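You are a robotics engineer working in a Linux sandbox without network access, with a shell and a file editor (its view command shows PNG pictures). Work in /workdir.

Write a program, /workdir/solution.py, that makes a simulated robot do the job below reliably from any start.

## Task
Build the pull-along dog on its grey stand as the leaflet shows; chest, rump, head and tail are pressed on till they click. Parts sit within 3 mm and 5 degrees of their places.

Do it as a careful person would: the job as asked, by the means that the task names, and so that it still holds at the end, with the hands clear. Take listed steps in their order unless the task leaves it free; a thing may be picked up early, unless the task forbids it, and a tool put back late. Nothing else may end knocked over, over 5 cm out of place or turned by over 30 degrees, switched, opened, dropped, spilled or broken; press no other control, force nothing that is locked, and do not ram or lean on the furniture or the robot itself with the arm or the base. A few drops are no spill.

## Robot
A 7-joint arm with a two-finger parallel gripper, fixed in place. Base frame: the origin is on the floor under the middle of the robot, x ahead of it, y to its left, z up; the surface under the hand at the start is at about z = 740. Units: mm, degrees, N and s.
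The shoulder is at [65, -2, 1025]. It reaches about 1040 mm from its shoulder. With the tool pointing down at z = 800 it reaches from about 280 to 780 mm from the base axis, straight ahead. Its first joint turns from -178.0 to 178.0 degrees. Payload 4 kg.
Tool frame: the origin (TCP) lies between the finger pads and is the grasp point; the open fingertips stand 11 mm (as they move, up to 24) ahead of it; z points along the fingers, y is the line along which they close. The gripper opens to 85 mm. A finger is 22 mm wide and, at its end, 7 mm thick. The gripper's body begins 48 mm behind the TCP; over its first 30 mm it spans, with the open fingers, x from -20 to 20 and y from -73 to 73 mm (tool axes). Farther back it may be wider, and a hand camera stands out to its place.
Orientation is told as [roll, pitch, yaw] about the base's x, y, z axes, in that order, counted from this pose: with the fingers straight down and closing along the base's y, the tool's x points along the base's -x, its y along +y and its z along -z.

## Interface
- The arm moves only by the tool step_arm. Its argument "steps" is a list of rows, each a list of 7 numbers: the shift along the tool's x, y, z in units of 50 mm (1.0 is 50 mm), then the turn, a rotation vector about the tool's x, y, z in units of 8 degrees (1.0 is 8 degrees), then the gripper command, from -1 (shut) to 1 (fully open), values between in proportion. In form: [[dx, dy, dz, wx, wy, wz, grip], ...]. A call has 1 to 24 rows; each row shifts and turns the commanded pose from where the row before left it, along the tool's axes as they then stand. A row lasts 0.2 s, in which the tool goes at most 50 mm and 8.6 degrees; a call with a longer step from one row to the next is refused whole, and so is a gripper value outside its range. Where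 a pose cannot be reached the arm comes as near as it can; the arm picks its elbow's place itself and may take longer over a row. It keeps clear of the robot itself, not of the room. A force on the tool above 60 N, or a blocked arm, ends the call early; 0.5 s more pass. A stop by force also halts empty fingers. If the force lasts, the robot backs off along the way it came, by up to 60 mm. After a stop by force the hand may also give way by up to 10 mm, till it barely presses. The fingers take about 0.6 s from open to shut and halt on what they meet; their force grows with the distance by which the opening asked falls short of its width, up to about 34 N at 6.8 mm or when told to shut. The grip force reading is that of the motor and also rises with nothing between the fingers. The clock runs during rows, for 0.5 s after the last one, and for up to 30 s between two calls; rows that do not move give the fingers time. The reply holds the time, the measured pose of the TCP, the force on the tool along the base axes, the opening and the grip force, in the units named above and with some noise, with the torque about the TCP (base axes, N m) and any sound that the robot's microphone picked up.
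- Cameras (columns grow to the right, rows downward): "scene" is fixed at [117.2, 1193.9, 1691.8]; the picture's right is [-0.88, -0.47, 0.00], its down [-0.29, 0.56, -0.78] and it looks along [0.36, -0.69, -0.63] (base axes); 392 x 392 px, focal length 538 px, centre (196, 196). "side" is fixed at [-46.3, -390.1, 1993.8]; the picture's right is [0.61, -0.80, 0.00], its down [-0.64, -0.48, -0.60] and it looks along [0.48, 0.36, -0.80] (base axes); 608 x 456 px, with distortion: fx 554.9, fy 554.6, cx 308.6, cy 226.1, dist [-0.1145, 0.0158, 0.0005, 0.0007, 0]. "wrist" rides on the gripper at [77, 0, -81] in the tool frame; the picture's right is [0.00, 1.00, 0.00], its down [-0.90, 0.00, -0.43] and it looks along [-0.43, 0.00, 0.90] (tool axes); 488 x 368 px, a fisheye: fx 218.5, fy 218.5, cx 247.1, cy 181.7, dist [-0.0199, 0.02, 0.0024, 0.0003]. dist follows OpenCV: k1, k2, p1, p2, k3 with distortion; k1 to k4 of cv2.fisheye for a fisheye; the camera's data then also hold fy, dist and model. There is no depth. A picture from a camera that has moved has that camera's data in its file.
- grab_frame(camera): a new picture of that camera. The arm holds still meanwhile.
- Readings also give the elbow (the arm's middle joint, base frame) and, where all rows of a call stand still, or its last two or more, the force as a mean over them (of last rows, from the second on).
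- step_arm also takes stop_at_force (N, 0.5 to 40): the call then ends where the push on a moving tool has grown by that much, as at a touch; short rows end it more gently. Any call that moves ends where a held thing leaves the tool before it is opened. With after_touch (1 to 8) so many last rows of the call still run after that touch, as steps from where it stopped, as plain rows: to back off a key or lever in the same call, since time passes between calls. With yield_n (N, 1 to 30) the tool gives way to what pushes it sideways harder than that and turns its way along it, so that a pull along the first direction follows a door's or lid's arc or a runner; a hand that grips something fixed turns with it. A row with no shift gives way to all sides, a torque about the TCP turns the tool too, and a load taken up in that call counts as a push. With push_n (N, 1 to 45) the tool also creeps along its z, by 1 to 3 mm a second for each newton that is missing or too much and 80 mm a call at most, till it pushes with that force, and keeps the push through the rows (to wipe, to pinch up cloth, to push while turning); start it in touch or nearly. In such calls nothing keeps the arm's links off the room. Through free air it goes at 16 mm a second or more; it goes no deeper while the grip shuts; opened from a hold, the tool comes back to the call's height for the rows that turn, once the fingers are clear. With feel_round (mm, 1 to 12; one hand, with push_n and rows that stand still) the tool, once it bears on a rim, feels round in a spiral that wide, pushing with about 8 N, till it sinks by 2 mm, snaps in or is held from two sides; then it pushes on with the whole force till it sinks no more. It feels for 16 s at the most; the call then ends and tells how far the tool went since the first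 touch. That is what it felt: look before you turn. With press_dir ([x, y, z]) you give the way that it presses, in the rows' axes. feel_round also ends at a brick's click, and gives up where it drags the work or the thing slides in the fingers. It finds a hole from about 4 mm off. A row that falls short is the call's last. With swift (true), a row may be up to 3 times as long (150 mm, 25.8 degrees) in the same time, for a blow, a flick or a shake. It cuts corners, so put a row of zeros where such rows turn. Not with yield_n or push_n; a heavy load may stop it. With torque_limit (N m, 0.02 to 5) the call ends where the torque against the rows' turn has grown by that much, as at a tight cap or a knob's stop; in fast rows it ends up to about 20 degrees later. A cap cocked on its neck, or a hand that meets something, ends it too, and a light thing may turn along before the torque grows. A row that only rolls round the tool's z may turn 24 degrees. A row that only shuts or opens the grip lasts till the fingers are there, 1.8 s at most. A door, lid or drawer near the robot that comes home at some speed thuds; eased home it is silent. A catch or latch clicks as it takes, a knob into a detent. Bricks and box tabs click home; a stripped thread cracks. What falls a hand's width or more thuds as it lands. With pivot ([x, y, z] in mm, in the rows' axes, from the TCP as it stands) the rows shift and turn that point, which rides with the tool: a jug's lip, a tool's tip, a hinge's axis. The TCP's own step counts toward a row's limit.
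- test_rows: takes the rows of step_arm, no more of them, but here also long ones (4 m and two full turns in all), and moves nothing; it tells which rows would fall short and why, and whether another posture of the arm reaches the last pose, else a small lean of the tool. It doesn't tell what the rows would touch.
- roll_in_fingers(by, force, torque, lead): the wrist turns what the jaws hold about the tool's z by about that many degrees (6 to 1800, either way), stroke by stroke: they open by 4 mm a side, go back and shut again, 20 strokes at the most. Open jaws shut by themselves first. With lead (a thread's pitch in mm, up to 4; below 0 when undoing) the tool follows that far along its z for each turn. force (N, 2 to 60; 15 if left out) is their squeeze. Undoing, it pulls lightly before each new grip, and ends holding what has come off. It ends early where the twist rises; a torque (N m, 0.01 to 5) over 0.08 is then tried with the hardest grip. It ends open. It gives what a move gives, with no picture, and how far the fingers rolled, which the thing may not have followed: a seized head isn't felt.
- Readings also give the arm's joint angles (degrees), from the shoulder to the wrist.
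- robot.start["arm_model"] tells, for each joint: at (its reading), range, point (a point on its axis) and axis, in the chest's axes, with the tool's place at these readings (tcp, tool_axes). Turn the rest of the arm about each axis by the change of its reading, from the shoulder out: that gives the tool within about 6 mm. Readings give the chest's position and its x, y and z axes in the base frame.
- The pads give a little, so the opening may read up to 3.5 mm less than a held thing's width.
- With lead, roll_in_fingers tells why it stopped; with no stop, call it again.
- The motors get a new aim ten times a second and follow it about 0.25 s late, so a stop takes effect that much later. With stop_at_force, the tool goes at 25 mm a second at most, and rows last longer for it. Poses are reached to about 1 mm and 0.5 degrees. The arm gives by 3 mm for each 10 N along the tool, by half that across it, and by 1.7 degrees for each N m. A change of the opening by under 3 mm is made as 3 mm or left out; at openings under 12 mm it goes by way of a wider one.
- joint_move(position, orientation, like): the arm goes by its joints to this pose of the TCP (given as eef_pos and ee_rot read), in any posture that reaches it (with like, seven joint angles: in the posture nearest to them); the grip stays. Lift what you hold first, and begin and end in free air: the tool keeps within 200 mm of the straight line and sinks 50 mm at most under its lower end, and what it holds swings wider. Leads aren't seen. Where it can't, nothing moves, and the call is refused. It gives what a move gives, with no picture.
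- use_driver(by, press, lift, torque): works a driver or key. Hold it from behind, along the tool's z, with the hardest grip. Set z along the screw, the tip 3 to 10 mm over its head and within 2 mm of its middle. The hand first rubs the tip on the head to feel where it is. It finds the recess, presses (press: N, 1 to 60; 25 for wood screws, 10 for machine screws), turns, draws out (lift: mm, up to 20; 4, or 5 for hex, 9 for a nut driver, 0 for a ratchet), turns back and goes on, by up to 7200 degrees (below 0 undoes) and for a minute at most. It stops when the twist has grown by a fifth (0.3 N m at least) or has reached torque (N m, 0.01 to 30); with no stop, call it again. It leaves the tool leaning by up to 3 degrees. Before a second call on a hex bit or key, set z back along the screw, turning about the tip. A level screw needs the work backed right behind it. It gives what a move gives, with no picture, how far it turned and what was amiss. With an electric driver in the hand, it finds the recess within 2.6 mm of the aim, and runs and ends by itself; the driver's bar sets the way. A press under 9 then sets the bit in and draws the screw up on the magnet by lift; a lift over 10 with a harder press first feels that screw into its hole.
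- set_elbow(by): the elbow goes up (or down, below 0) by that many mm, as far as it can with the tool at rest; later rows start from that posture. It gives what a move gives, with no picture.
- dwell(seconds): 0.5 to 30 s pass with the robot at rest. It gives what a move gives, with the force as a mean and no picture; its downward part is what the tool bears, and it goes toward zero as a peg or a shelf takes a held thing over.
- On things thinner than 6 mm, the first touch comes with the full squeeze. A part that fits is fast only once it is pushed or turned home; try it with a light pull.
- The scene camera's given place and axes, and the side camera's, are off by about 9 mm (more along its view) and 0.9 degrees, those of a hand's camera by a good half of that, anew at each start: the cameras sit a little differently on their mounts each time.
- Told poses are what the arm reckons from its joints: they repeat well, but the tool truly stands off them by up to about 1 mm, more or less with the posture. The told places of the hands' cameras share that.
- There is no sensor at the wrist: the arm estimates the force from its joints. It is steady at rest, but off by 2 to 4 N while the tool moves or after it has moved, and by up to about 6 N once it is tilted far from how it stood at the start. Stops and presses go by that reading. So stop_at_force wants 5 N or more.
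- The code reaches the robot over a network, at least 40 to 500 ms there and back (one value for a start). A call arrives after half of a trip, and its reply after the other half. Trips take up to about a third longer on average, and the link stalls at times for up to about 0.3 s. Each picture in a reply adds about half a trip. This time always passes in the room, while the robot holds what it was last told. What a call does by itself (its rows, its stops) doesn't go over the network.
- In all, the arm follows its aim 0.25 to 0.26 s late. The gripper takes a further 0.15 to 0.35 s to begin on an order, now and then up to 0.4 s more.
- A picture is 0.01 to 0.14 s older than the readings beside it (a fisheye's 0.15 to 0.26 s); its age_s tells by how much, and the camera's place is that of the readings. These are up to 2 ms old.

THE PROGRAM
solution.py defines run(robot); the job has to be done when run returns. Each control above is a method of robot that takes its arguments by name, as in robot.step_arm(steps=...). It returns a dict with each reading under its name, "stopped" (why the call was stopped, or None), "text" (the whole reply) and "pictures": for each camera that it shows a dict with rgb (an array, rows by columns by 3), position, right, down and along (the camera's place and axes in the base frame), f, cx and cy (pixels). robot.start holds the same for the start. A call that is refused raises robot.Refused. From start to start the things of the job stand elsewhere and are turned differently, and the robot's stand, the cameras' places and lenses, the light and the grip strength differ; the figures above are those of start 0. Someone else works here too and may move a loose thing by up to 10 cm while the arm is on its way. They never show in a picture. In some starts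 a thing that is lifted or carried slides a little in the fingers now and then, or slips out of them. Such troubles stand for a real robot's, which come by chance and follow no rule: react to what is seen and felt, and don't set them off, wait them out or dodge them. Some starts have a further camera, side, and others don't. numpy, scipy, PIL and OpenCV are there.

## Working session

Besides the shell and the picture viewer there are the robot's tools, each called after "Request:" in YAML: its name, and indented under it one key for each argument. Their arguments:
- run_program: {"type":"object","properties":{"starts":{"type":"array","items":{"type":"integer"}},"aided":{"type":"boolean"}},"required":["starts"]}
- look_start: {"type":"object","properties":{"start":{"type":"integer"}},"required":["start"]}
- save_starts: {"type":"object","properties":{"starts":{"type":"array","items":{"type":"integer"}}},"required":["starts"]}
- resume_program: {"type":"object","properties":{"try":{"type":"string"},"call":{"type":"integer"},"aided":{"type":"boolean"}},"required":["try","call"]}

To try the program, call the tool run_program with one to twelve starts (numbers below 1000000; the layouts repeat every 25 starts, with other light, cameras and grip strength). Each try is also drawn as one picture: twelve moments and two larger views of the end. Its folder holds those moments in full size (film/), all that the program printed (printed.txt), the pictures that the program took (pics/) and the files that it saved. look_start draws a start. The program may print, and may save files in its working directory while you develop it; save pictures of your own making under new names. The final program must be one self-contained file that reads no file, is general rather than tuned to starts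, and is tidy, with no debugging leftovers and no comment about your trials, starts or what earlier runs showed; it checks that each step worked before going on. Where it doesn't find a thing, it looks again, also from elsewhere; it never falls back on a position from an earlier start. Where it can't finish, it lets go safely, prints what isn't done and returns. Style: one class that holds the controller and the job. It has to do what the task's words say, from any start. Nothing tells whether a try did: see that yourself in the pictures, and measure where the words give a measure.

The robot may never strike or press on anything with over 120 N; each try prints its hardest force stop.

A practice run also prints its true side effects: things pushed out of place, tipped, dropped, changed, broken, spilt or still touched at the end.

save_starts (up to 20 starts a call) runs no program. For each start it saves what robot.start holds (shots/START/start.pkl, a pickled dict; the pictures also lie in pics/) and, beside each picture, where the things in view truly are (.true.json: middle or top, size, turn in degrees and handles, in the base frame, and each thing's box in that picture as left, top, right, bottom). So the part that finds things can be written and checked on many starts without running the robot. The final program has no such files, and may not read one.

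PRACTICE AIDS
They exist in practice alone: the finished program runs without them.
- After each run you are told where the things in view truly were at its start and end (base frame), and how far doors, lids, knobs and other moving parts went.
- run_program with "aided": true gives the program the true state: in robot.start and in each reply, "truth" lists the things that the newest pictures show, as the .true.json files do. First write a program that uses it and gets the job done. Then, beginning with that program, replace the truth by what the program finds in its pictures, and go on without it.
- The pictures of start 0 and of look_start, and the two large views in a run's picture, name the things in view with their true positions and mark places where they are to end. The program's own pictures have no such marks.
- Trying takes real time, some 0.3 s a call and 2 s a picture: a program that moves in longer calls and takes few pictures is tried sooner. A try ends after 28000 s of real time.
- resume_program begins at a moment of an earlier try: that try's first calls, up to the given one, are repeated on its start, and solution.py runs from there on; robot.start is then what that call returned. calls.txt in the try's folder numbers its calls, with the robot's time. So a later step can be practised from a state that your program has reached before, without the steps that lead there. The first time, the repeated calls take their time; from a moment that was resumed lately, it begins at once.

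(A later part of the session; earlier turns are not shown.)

View /workdir/runs/041_start269/film.png

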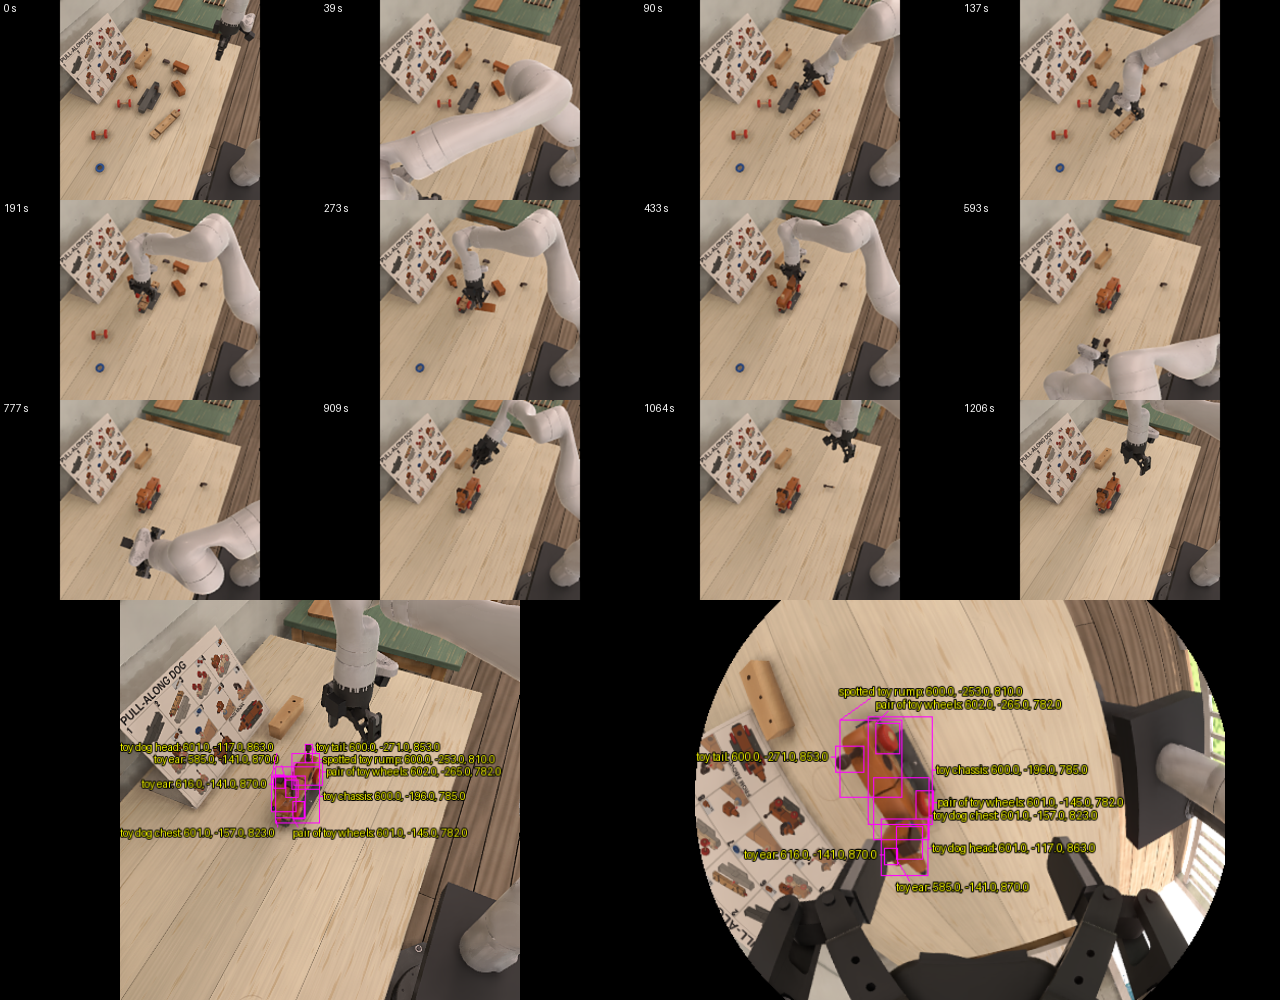

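Request:
run_program:
  starts: [274,275,276,277,278,279,280,282,283,284,285,406]

```text
start 274: the program ran to its end; ended at 938 s after 490 calls; force stops 0; side effects: none; picture: runs/042_start274/film.png
truly, at the start (base frame, mm): toy chassis middle [426.0, 216.0, 755.0], turned 38.0 degrees; pair of toy wheels middle [671.0, 329.0, 762.0], turned -120.0 degrees; pair of toy wheels middle [785.0, 402.0, 762.0], turned -102.0 degrees; toy collar middle [707.0, 592.0, 745.0], turned 94.0 degrees; toy ear middle [765.0, -46.0, 746.0], turned 33.0 degrees; toy ear middle [750.0, 88.0, 746.0], turned -162.0 degrees; toy dog chest middle [608.0, -107.0, 760.0], turned -122.0 degrees; spotted toy rump middle [443.0, 62.0, 762.0], turned 156.0 degrees; toy dog head middle [740.0, 199.0, 761.0], turned -35.0 degrees; toy tail middle [764.0, -234.0, 811.0], turned -74.0 degrees
truly, at the end (base frame, mm): toy chassis middle [601.0, 154.0, 785.0], turned -90.0 degrees; pair of toy wheels middle [601.0, 206.0, 782.0], turned -90.0 degrees; pair of toy wheels middle [601.0, 85.0, 782.0], turned -90.0 degrees; toy collar middle [600.0, 213.0, 837.0], turned -167.0 degrees; toy ear middle [616.0, 209.0, 870.0], turned 90.0 degrees; toy ear middle [585.0, 209.0, 870.0], turned -90.0 degrees; toy dog chest middle [600.0, 193.0, 823.0], turned -90.0 degrees; spotted toy rump middle [601.0, 97.0, 810.0], turned -90.0 degrees; toy dog head middle [600.0, 234.0, 863.0], turned -90.0 degrees; toy tail middle [601.0, 79.0, 853.0], turned 60.0 degrees
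Setback: the collar slipped out of the fingers
The dog is built.

start 275: the program ran to its end; ended at 909 s after 462 calls; force stops 0; side effects: none; picture: runs/042_start275/film.png
truly, at the start (base frame, mm): toy chassis middle [478.0, 386.0, 755.0], turned -175.0 degrees; pair of toy wheels middle [653.0, 370.0, 762.0], turned -91.0 degrees; pair of toy wheels middle [559.0, 518.0, 762.0], turned -81.0 degrees; toy collar middle [809.0, 605.0, 745.0], turned 159.0 degrees; toy ear middle [497.0, 95.0, 746.0], turned -30.0 degrees; toy ear middle [674.0, -8.0, 746.0], turned -39.0 degrees; toy dog chest middle [683.0, 278.0, 760.0], turned 13.0 degrees; spotted toy rump middle [531.0, -125.0, 762.0], turned -64.0 degrees; toy dog head middle [777.0, -83.0, 761.0], turned -108.0 degrees; toy tail middle [647.0, -266.0, 811.0], turned -98.0 degrees
truly, at the end (base frame, mm): toy chassis middle [600.0, 204.0, 785.0], turned -90.0 degrees; pair of toy wheels middle [601.0, 254.0, 782.0], turned -90.0 degrees; pair of toy wheels middle [601.0, 135.0, 782.0], turned -90.0 degrees; toy collar middle [601.0, 262.0, 837.0], turned 72.0 degrees; toy ear middle [585.0, 259.0, 870.0], turned -92.0 degrees; toy ear middle [616.0, 259.0, 870.0], turned 89.0 degrees; toy dog chest middle [601.0, 243.0, 823.0], turned -90.0 degrees; spotted toy rump middle [600.0, 147.0, 810.0], turned -91.0 degrees; toy dog head middle [601.0, 283.0, 863.0], turned -90.0 degrees; toy tail middle [600.0, 129.0, 853.0], turned -90.0 degrees
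The dog is built.

start 276: the program ran to its end; ended at 686 s after 397 calls; force stops 0; side effects: none; picture: runs/042_start276/film.png
truly, at the start (base frame, mm): toy chassis middle [369.0, 263.0, 755.0], turned 61.0 degrees; pair of toy wheels middle [538.0, 247.0, 762.0], turned -102.0 degrees; pair of toy wheels middle [596.0, 359.0, 762.0], turned -93.0 degrees; toy collar middle [702.0, 364.0, 745.0], turned -94.0 degrees; toy ear middle [500.0, 64.0, 746.0], turned 177.0 degrees; toy ear middle [667.0, -211.0, 746.0], turned -153.0 degrees; toy dog chest middle [557.0, -69.0, 760.0], turned -135.0 degrees; spotted toy rump middle [356.0, -232.0, 762.0], turned 62.0 degrees; toy dog head middle [716.0, 9.0, 761.0], turned 29.0 degrees; toy tail middle [581.0, -318.0, 811.0], turned -112.0 degrees
truly, at the end (base frame, mm): toy chassis middle [601.0, 104.0, 785.0], turned -90.0 degrees; pair of toy wheels middle [601.0, 155.0, 782.0], turned -90.0 degrees; pair of toy wheels middle [602.0, 35.0, 782.0], turned -90.0 degrees; toy collar middle [600.0, 163.0, 837.0], turned -18.0 degrees; toy ear middle [585.0, 159.0, 870.0], turned -89.0 degrees; toy ear middle [616.0, 159.0, 870.0], turned 90.0 degrees; toy dog chest middle [601.0, 143.0, 823.0], turned -90.0 degrees; spotted toy rump middle [600.0, 47.0, 810.0], turned -90.0 degrees; toy dog head middle [600.0, 184.0, 863.0], turned -90.0 degrees; toy tail middle [600.0, 29.0, 853.0], turned 116.0 degrees; pull-along dog leaflet middle [910.0, 135.0, 873.0], turned -87.0 degrees
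The dog is built.

start 277: the program ran to its end; ended at 1043 s after 579 calls; force stops 0; side effects: none; picture: runs/042_start277/film.png
truly, at the start (base frame, mm): toy chassis middle [491.0, 364.0, 755.0], turned -138.0 degrees; pair of toy wheels middle [710.0, 198.0, 762.0], turned -74.0 degrees; pair of toy wheels middle [683.0, 379.0, 762.0], turned -114.0 degrees; toy collar middle [487.0, 546.0, 745.0], turned 9.0 degrees; toy ear middle [558.0, -363.0, 746.0], turned 14.0 degrees; toy ear middle [586.0, -52.0, 746.0], turned -125.0 degrees; toy dog chest middle [744.0, -63.0, 760.0], turned -106.0 degrees; spotted toy rump middle [418.0, -108.0, 762.0], turned -88.0 degrees; toy dog head middle [656.0, 11.0, 761.0], turned 57.0 degrees; toy tail middle [656.0, -219.0, 811.0], turned -72.0 degrees; peg block middle [640.0, -171.0, 765.0], turned -72.0 degrees; pull-along dog leaflet middle [912.0, 3.0, 873.0], turned -93.0 degrees
truly, at the end (base frame, mm): toy chassis middle [600.0, 104.0, 785.0], turned -90.0 degrees; pair of toy wheels middle [601.0, 155.0, 782.0], turned -90.0 degrees; pair of toy wheels middle [601.0, 35.0, 782.0], turned -90.0 degrees; toy collar middle [601.0, 163.0, 837.0], turned -95.0 degrees; toy ear middle [615.0, 159.0, 870.0], turned 91.0 degrees; toy ear middle [585.0, 159.0, 870.0], turned -90.0 degrees; toy dog chest middle [600.0, 143.0, 823.0], turned -90.0 degrees; spotted toy rump middle [601.0, 47.0, 810.0], turned -90.0 degrees; toy dog head middle [600.0, 184.0, 863.0], turned -90.0 degrees; toy tail middle [601.0, 29.0, 853.0], turned 120.0 degrees; peg block middle [640.0, -171.0, 765.0], turned -72.0 degrees; pull-along dog leaflet middle [912.0, 3.0, 873.0], turned -93.0 degrees
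Setback: the chassis slipped out of the fingers
Setback: the chassis slipped out of the fingers
Setback: the chest slipped out of the fingers
The dog is built.

start 278: the program ran to its end; ended at 793 s after 420 calls; force stops 0; side effects: none; picture: runs/042_start278/film.png
truly, at the start (base frame, mm): toy chassis middle [483.0, 288.0, 755.0], turned 167.0 degrees; pair of toy wheels middle [675.0, 270.0, 762.0], turned -89.0 degrees; pair of toy wheels middle [678.0, 342.0, 762.0], turned -90.0 degrees; toy collar middle [552.0, 414.0, 745.0], turned 143.0 degrees; toy ear middle [507.0, -57.0, 746.0], turned 85.0 degrees; toy ear middle [664.0, 68.0, 746.0], turned -175.0 degrees; toy dog chest middle [644.0, -11.0, 760.0], turned -175.0 degrees; spotted toy rump middle [454.0, -216.0, 762.0], turned -117.0 degrees; toy dog head middle [777.0, -212.0, 761.0], turned 120.0 degrees; toy tail middle [587.0, -267.0, 811.0], turned -116.0 degrees
truly, at the end (base frame, mm): toy chassis middle [600.0, 154.0, 785.0], turned -91.0 degrees; pair of toy wheels middle [601.0, 205.0, 782.0], turned -91.0 degrees; pair of toy wheels middle [600.0, 85.0, 782.0], turned -91.0 degrees; toy collar middle [601.0, 212.0, 837.0], turned 52.0 degrees; toy ear middle [616.0, 209.0, 870.0], turned 90.0 degrees; toy ear middle [585.0, 210.0, 870.0], turned -92.0 degrees; toy dog chest middle [601.0, 193.0, 823.0], turned -90.0 degrees; spotted toy rump middle [600.0, 97.0, 810.0], turned -91.0 degrees; toy dog head middle [601.0, 234.0, 863.0], turned -90.0 degrees; toy tail middle [600.0, 79.0, 853.0], turned 120.0 degrees; pull-along dog leaflet middle [876.0, 226.0, 873.0], turned -103.0 degrees
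The dog is built.

start 279: the program ran to its end; ended at 800 s after 429 calls; force stops 0; side effects: none; picture: runs/042_start279/film.png
truly, at the start (base frame, mm): toy chassis middle [670.0, 525.0, 755.0], turned 29.0 degrees; pair of toy wheels middle [639.0, 279.0, 762.0], turned -91.0 degrees; pair of toy wheels middle [612.0, 389.0, 762.0], turned -57.0 degrees; toy collar middle [661.0, 184.0, 745.0], turned 58.0 degrees; toy ear middle [698.0, 21.0, 746.0], turned -55.0 degrees; toy ear middle [754.0, -24.0, 746.0], turned -57.0 degrees; toy dog chest middle [447.0, 119.0, 760.0], turned -118.0 degrees; spotted toy rump middle [454.0, -279.0, 762.0], turned -167.0 degrees; toy dog head middle [883.0, -161.0, 761.0], turned 141.0 degrees; toy tail middle [594.0, -195.0, 811.0], turned -122.0 degrees; peg block middle [621.0, -152.0, 765.0], turned -122.0 degrees
truly, at the end (base frame, mm): toy chassis middle [600.0, 104.0, 785.0], turned -90.0 degrees; pair of toy wheels middle [601.0, 155.0, 782.0], turned -90.0 degrees; pair of toy wheels middle [600.0, 35.0, 782.0], turned -90.0 degrees; toy collar middle [601.0, 163.0, 837.0], turned 14.0 degrees; toy ear middle [585.0, 160.0, 870.0], turned -91.0 degrees; toy ear middle [616.0, 160.0, 870.0], turned 90.0 degrees; toy dog chest middle [600.0, 143.0, 823.0], turned -89.0 degrees; spotted toy rump middle [601.0, 47.0, 810.0], turned -90.0 degrees; toy dog head middle [600.0, 184.0, 863.0], turned -90.0 degrees; toy tail middle [601.0, 29.0, 853.0], turned 117.0 degrees; peg block middle [621.0, -152.0, 765.0], turned -122.0 degrees
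The dog is built.

start 280: the program ran to its end; ended at 778 s after 414 calls; force stops 0; side effects: none; picture: runs/042_start280/film.png
truly, at the start (base frame, mm): toy chassis middle [511.0, 540.0, 755.0], turned -116.0 degrees; pair of toy wheels middle [697.0, 323.0, 762.0], turned -60.0 degrees; pair of toy wheels middle [567.0, 365.0, 762.0], turned -51.0 degrees; toy collar middle [377.0, 222.0, 745.0], turned -146.0 degrees; toy ear middle [666.0, 194.0, 746.0], turned -43.0 degrees; toy ear middle [606.0, 43.0, 746.0], turned 136.0 degrees; toy dog chest middle [739.0, -196.0, 760.0], turned 81.0 degrees; spotted toy rump middle [751.0, -36.0, 762.0], turned 63.0 degrees; toy dog head middle [476.0, 73.0, 761.0], turned -85.0 degrees; toy tail middle [662.0, -243.0, 811.0], turned -82.0 degrees; peg block middle [655.0, -194.0, 765.0], turned -82.0 degrees
truly, at the end (base frame, mm): toy chassis middle [600.0, 204.0, 785.0], turned -90.0 degrees; pair of toy wheels middle [602.0, 255.0, 782.0], turned -91.0 degrees; pair of toy wheels middle [600.0, 136.0, 782.0], turned -90.0 degrees; toy collar middle [601.0, 264.0, 837.0], turned 153.0 degrees; toy ear middle [585.0, 259.0, 870.0], turned -91.0 degrees; toy ear middle [616.0, 260.0, 870.0], turned 90.0 degrees; toy dog chest middle [601.0, 243.0, 823.0], turned -90.0 degrees; spotted toy rump middle [600.0, 147.0, 810.0], turned -90.0 degrees; toy dog head middle [601.0, 284.0, 863.0], turned -90.0 degrees; toy tail middle [600.0, 129.0, 853.0], turned 120.0 degrees; peg block middle [655.0, -194.0, 765.0], turned -82.0 degrees
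The dog is built.

start 282: the program ran to its end; ended at 1138 s after 537 calls; force stops 0; side effects: none; picture: runs/042_start282/film.png
truly, at the start (base frame, mm): toy chassis middle [412.0, 169.0, 755.0], turned -123.0 degrees; pair of toy wheels middle [552.0, 298.0, 762.0], turned -78.0 degrees; pair of toy wheels middle [671.0, 349.0, 762.0], turned -105.0 degrees; toy collar middle [484.0, 445.0, 745.0], turned -157.0 degrees; toy ear middle [753.0, -110.0, 746.0], turned 58.0 degrees; toy ear middle [678.0, -14.0, 746.0], turned 35.0 degrees; toy dog chest middle [500.0, -52.0, 760.0], turned -70.0 degrees; spotted toy rump middle [484.0, -261.0, 762.0], turned -141.0 degrees; toy dog head middle [874.0, -308.0, 761.0], turned 85.0 degrees; toy tail middle [704.0, -279.0, 811.0], turned -66.0 degrees; peg block middle [684.0, -233.0, 765.0], turned -66.0 degrees
truly, at the end (base frame, mm): toy chassis middle [600.0, 104.0, 785.0], turned -90.0 degrees; pair of toy wheels middle [601.0, 155.0, 782.0], turned -90.0 degrees; pair of toy wheels middle [601.0, 35.0, 782.0], turned -90.0 degrees; toy collar middle [601.0, 163.0, 837.0], turned 99.0 degrees; toy ear middle [616.0, 159.0, 870.0], turned 90.0 degrees; toy ear middle [585.0, 159.0, 870.0], turned -91.0 degrees; toy dog chest middle [600.0, 143.0, 823.0], turned -90.0 degrees; spotted toy rump middle [601.0, 47.0, 810.0], turned -90.0 degrees; toy dog head middle [601.0, 184.0, 863.0], turned -91.0 degrees; toy tail middle [601.0, 29.0, 853.0], turned 122.0 degrees; peg block middle [684.0, -233.0, 765.0], turned -66.0 degrees; pull-along dog leaflet middle [863.0, 193.0, 873.0], turned -88.0 degrees
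Setback: the ear slipped out of the fingers
The dog is built.

start 283: the program ran to its end; ended at 702 s after 397 calls; force stops 0; side effects: none; picture: runs/042_start283/film.png
truly, at the start (base frame, mm): toy chassis middle [491.0, 215.0, 755.0], turned -49.0 degrees; pair of toy wheels middle [721.0, 206.0, 762.0], turned -108.0 degrees; pair of toy wheels middle [667.0, 361.0, 762.0], turned -104.0 degrees; toy collar middle [557.0, 354.0, 745.0], turned -24.0 degrees; toy ear middle [548.0, 18.0, 746.0], turned 141.0 degrees; toy ear middle [622.0, -413.0, 746.0], turned 133.0 degrees; toy dog chest middle [394.0, -292.0, 760.0], turned -131.0 degrees; spotted toy rump middle [409.0, -132.0, 762.0], turned 78.0 degrees; toy dog head middle [636.0, -100.0, 761.0], turned -84.0 degrees; toy tail middle [641.0, -295.0, 811.0], turned -68.0 degrees; peg block middle [623.0, -248.0, 765.0], turned -68.0 degrees
truly, at the end (base frame, mm): toy chassis middle [650.0, 54.0, 785.0], turned -90.0 degrees; pair of toy wheels middle [650.0, 104.0, 782.0], turned -90.0 degrees; pair of toy wheels middle [651.0, -15.0, 782.0], turned -90.0 degrees; toy collar middle [651.0, 112.0, 837.0], turned -145.0 degrees; toy ear middle [635.0, 109.0, 870.0], turned -91.0 degrees; toy ear middle [666.0, 108.0, 870.0], turned 89.0 degrees; toy dog chest middle [651.0, 93.0, 823.0], turned -90.0 degrees; spotted toy rump middle [650.0, -3.0, 810.0], turned -90.0 degrees; toy dog head middle [651.0, 133.0, 863.0], turned -90.0 degrees; toy tail middle [650.0, -21.0, 853.0], turned 122.0 degrees; peg block middle [623.0, -248.0, 765.0], turned -68.0 degrees
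The dog is built.

start 284: the program ran to its end; ended at 878 s after 495 calls; force stops 0; side effects: none; picture: runs/042_start284/film.png
truly, at the start (base frame, mm): toy chassis middle [521.0, 280.0, 755.0], turned 75.0 degrees; pair of toy wheels middle [656.0, 199.0, 762.0], turned -96.0 degrees; pair of toy wheels middle [649.0, 421.0, 762.0], turned -98.0 degrees; toy collar middle [518.0, 545.0, 745.0], turned 156.0 degrees; toy ear middle [751.0, -184.0, 746.0], turned -101.0 degrees; toy ear middle [700.0, -178.0, 746.0], turned -117.0 degrees; toy dog chest middle [500.0, -48.0, 760.0], turned -83.0 degrees; spotted toy rump middle [405.0, -251.0, 762.0], turned 72.0 degrees; toy dog head middle [509.0, 103.0, 761.0], turned 131.0 degrees; toy tail middle [610.0, -367.0, 811.0], turned -116.0 degrees
truly, at the end (base frame, mm): toy chassis middle [600.0, 104.0, 785.0], turned -90.0 degrees; pair of toy wheels middle [601.0, 36.0, 782.0], turned -90.0 degrees; pair of toy wheels middle [601.0, 155.0, 782.0], turned -90.0 degrees; toy collar middle [601.0, 163.0, 837.0], turned 63.0 degrees; toy ear middle [616.0, 159.0, 870.0], turned 90.0 degrees; toy ear middle [585.0, 160.0, 870.0], turned -92.0 degrees; toy dog chest middle [601.0, 143.0, 823.0], turned -90.0 degrees; spotted toy rump middle [600.0, 47.0, 810.0], turned -91.0 degrees; toy dog head middle [601.0, 184.0, 863.0], turned -90.0 degrees; toy tail middle [600.0, 29.0, 853.0], turned 119.0 degrees; pull-along dog leaflet middle [861.0, 117.0, 873.0], turned -88.0 degrees
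The dog is built.

start 285: the program ran to its end; ended at 730 s after 436 calls; force stops 0; side effects: none; picture: runs/042_start285/film.png
truly, at the start (base frame, mm): toy chassis middle [517.0, 514.0, 755.0], turned 74.0 degrees; pair of toy wheels middle [676.0, 342.0, 762.0], turned -93.0 degrees; pair of toy wheels middle [754.0, 437.0, 762.0], turned -100.0 degrees; toy collar middle [436.0, 323.0, 745.0], turned -83.0 degrees; toy ear middle [554.0, -119.0, 746.0], turned 1.0 degrees; toy ear middle [699.0, -110.0, 746.0], turned 102.0 degrees; toy dog chest middle [588.0, -278.0, 760.0], turned -2.0 degrees; spotted toy rump middle [723.0, 42.0, 762.0], turned 2.0 degrees; toy dog head middle [775.0, 131.0, 761.0], turned 135.0 degrees; toy tail middle [838.0, -268.0, 811.0], turned -73.0 degrees
truly, at the end (base frame, mm): toy chassis middle [651.0, 154.0, 785.0], turned -90.0 degrees; pair of toy wheels middle [651.0, 205.0, 782.0], turned -90.0 degrees; pair of toy wheels middle [650.0, 85.0, 782.0], turned -90.0 degrees; toy collar middle [651.0, 214.0, 837.0], turned 167.0 degrees; toy ear middle [666.0, 209.0, 870.0], turned 91.0 degrees; toy ear middle [635.0, 209.0, 870.0], turned -89.0 degrees; toy dog chest middle [651.0, 193.0, 823.0], turned -90.0 degrees; spotted toy rump middle [650.0, 97.0, 810.0], turned -90.0 degrees; toy dog head middle [651.0, 234.0, 863.0], turned -90.0 degrees; toy tail middle [650.0, 79.0, 853.0], turned 61.0 degrees
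Setback: the chest slipped out of the fingers
The dog is built.

start 406: the program ran to its end; ended at 1337 s after 688 calls; force stops 0; side effects: none; picture: runs/042_start406/film.png
truly, at the start (base frame, mm): toy chassis middle [438.0, 330.0, 755.0], turned -92.0 degrees; pair of toy wheels middle [603.0, 116.0, 762.0], turned -109.0 degrees; pair of toy wheels middle [682.0, 252.0, 762.0], turned -88.0 degrees; toy collar middle [834.0, 369.0, 745.0], turned -88.0 degrees; toy ear middle [764.0, -354.0, 746.0], turned -33.0 degrees; toy ear middle [575.0, -446.0, 746.0], turned -110.0 degrees; toy dog chest middle [483.0, 104.0, 760.0], turned -46.0 degrees; spotted toy rump middle [451.0, -358.0, 762.0], turned -94.0 degrees; toy dog head middle [626.0, -154.0, 761.0], turned 43.0 degrees; toy tail middle [618.0, -377.0, 811.0], turned -73.0 degrees; peg block middle [604.0, -329.0, 765.0], turned -73.0 degrees
truly, at the end (base frame, mm): toy chassis middle [600.0, 4.0, 785.0], turned -89.0 degrees; pair of toy wheels middle [600.0, 55.0, 782.0], turned -89.0 degrees; pair of toy wheels middle [601.0, -65.0, 782.0], turned -89.0 degrees; toy collar middle [599.0, 63.0, 837.0], turned 46.0 degrees; toy ear middle [584.0, 59.0, 871.0], turned -90.0 degrees; toy ear middle [615.0, 60.0, 870.0], turned 92.0 degrees; toy dog chest middle [599.0, 43.0, 823.0], turned -89.0 degrees; spotted toy rump middle [601.0, -53.0, 810.0], turned -89.0 degrees; toy dog head middle [599.0, 84.0, 863.0], turned -89.0 degrees; toy tail middle [601.0, -71.0, 853.0], turned 121.0 degrees; peg block middle [604.0, -329.0, 765.0], turned -73.0 degrees; pull-along dog leaflet middle [885.0, 35.0, 873.0], turned -97.0 degrees
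Setback: the chest slipped out of the fingers
Setback: the collar slipped out of the fingers
Setback: the collar shifted too far in the fingers
The dog is built.
```

```bash
cd /workdir && md5sum solution.py dev/final041.py && python3 -m py_compile solution.py && wc -l solution.py && grep -nE "open\(|np\.load|pickle|imwrite|truth|\.save\(" solution.py | head; grep -nE "^class |^def " solution.py
```

```text
91346c00fc8e121b4a78f03efc2e8f12  solution.py
91346c00fc8e121b4a78f03efc2e8f12  dev/final041.py
1674 solution.py
26:def pose(place=(0, 0, 0), turn=(0, 0, 0)):
35:def inverse(T):
39:def apply(T, points):
43:def shifted(T, by):
47:def turn_of(R):
52:def unit(v):
57:def angle(a, b):
61:def heading(degrees):
65:def bearing(v):
69:def swing(a, b):
77:def between(a, b, share):
81:def upright_tool(place, yaw):
91:def box(x, y, z):
95:def lathe(profile, axis=2, centre=(0, 0, 0), sides=24):
102:def solid(colour, points, facing=None):
124:def spot(centre, facing, radius, colour=SHADE):
130:def body_block(end, radius):
138:def build_models():
186:def tip_ahead(gap):
192:def hand_model(gap):
214:def thing(kind, T, model=None):
220:def cast(origin, rays, model):
235:def distance_to(model, points, limit=25.0):
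245:def probes_of(model):
249:def corners_of(model):
253:def space_between(a, at_a, b, at_b):
260:def middle_of(item):
265:def resting(model, up, place, yaw, height=TABLE_Z):
273:def turned_over(item):
281:def tipped(model, T, up):
289:def part_facts(rests, steady, grips, topples=(), spins=None, corner=None, slender=False, play=(0.4, 0.5),
318:def askance(centres, across, up, depth):
388:def same_pose(a, b, shift, turn):
397:def grasps_of(kind):
433:def postures(tools):
463:def within_reach(tool):
471:def tool_at(joints):
496:def to_pixels(lens, points):
505:def to_rays(lens, pixels):
514:def sample(image, pixels):
520:def colour_shares(balanced):
551:class DogBuilder:
1673:def run(robot):
```

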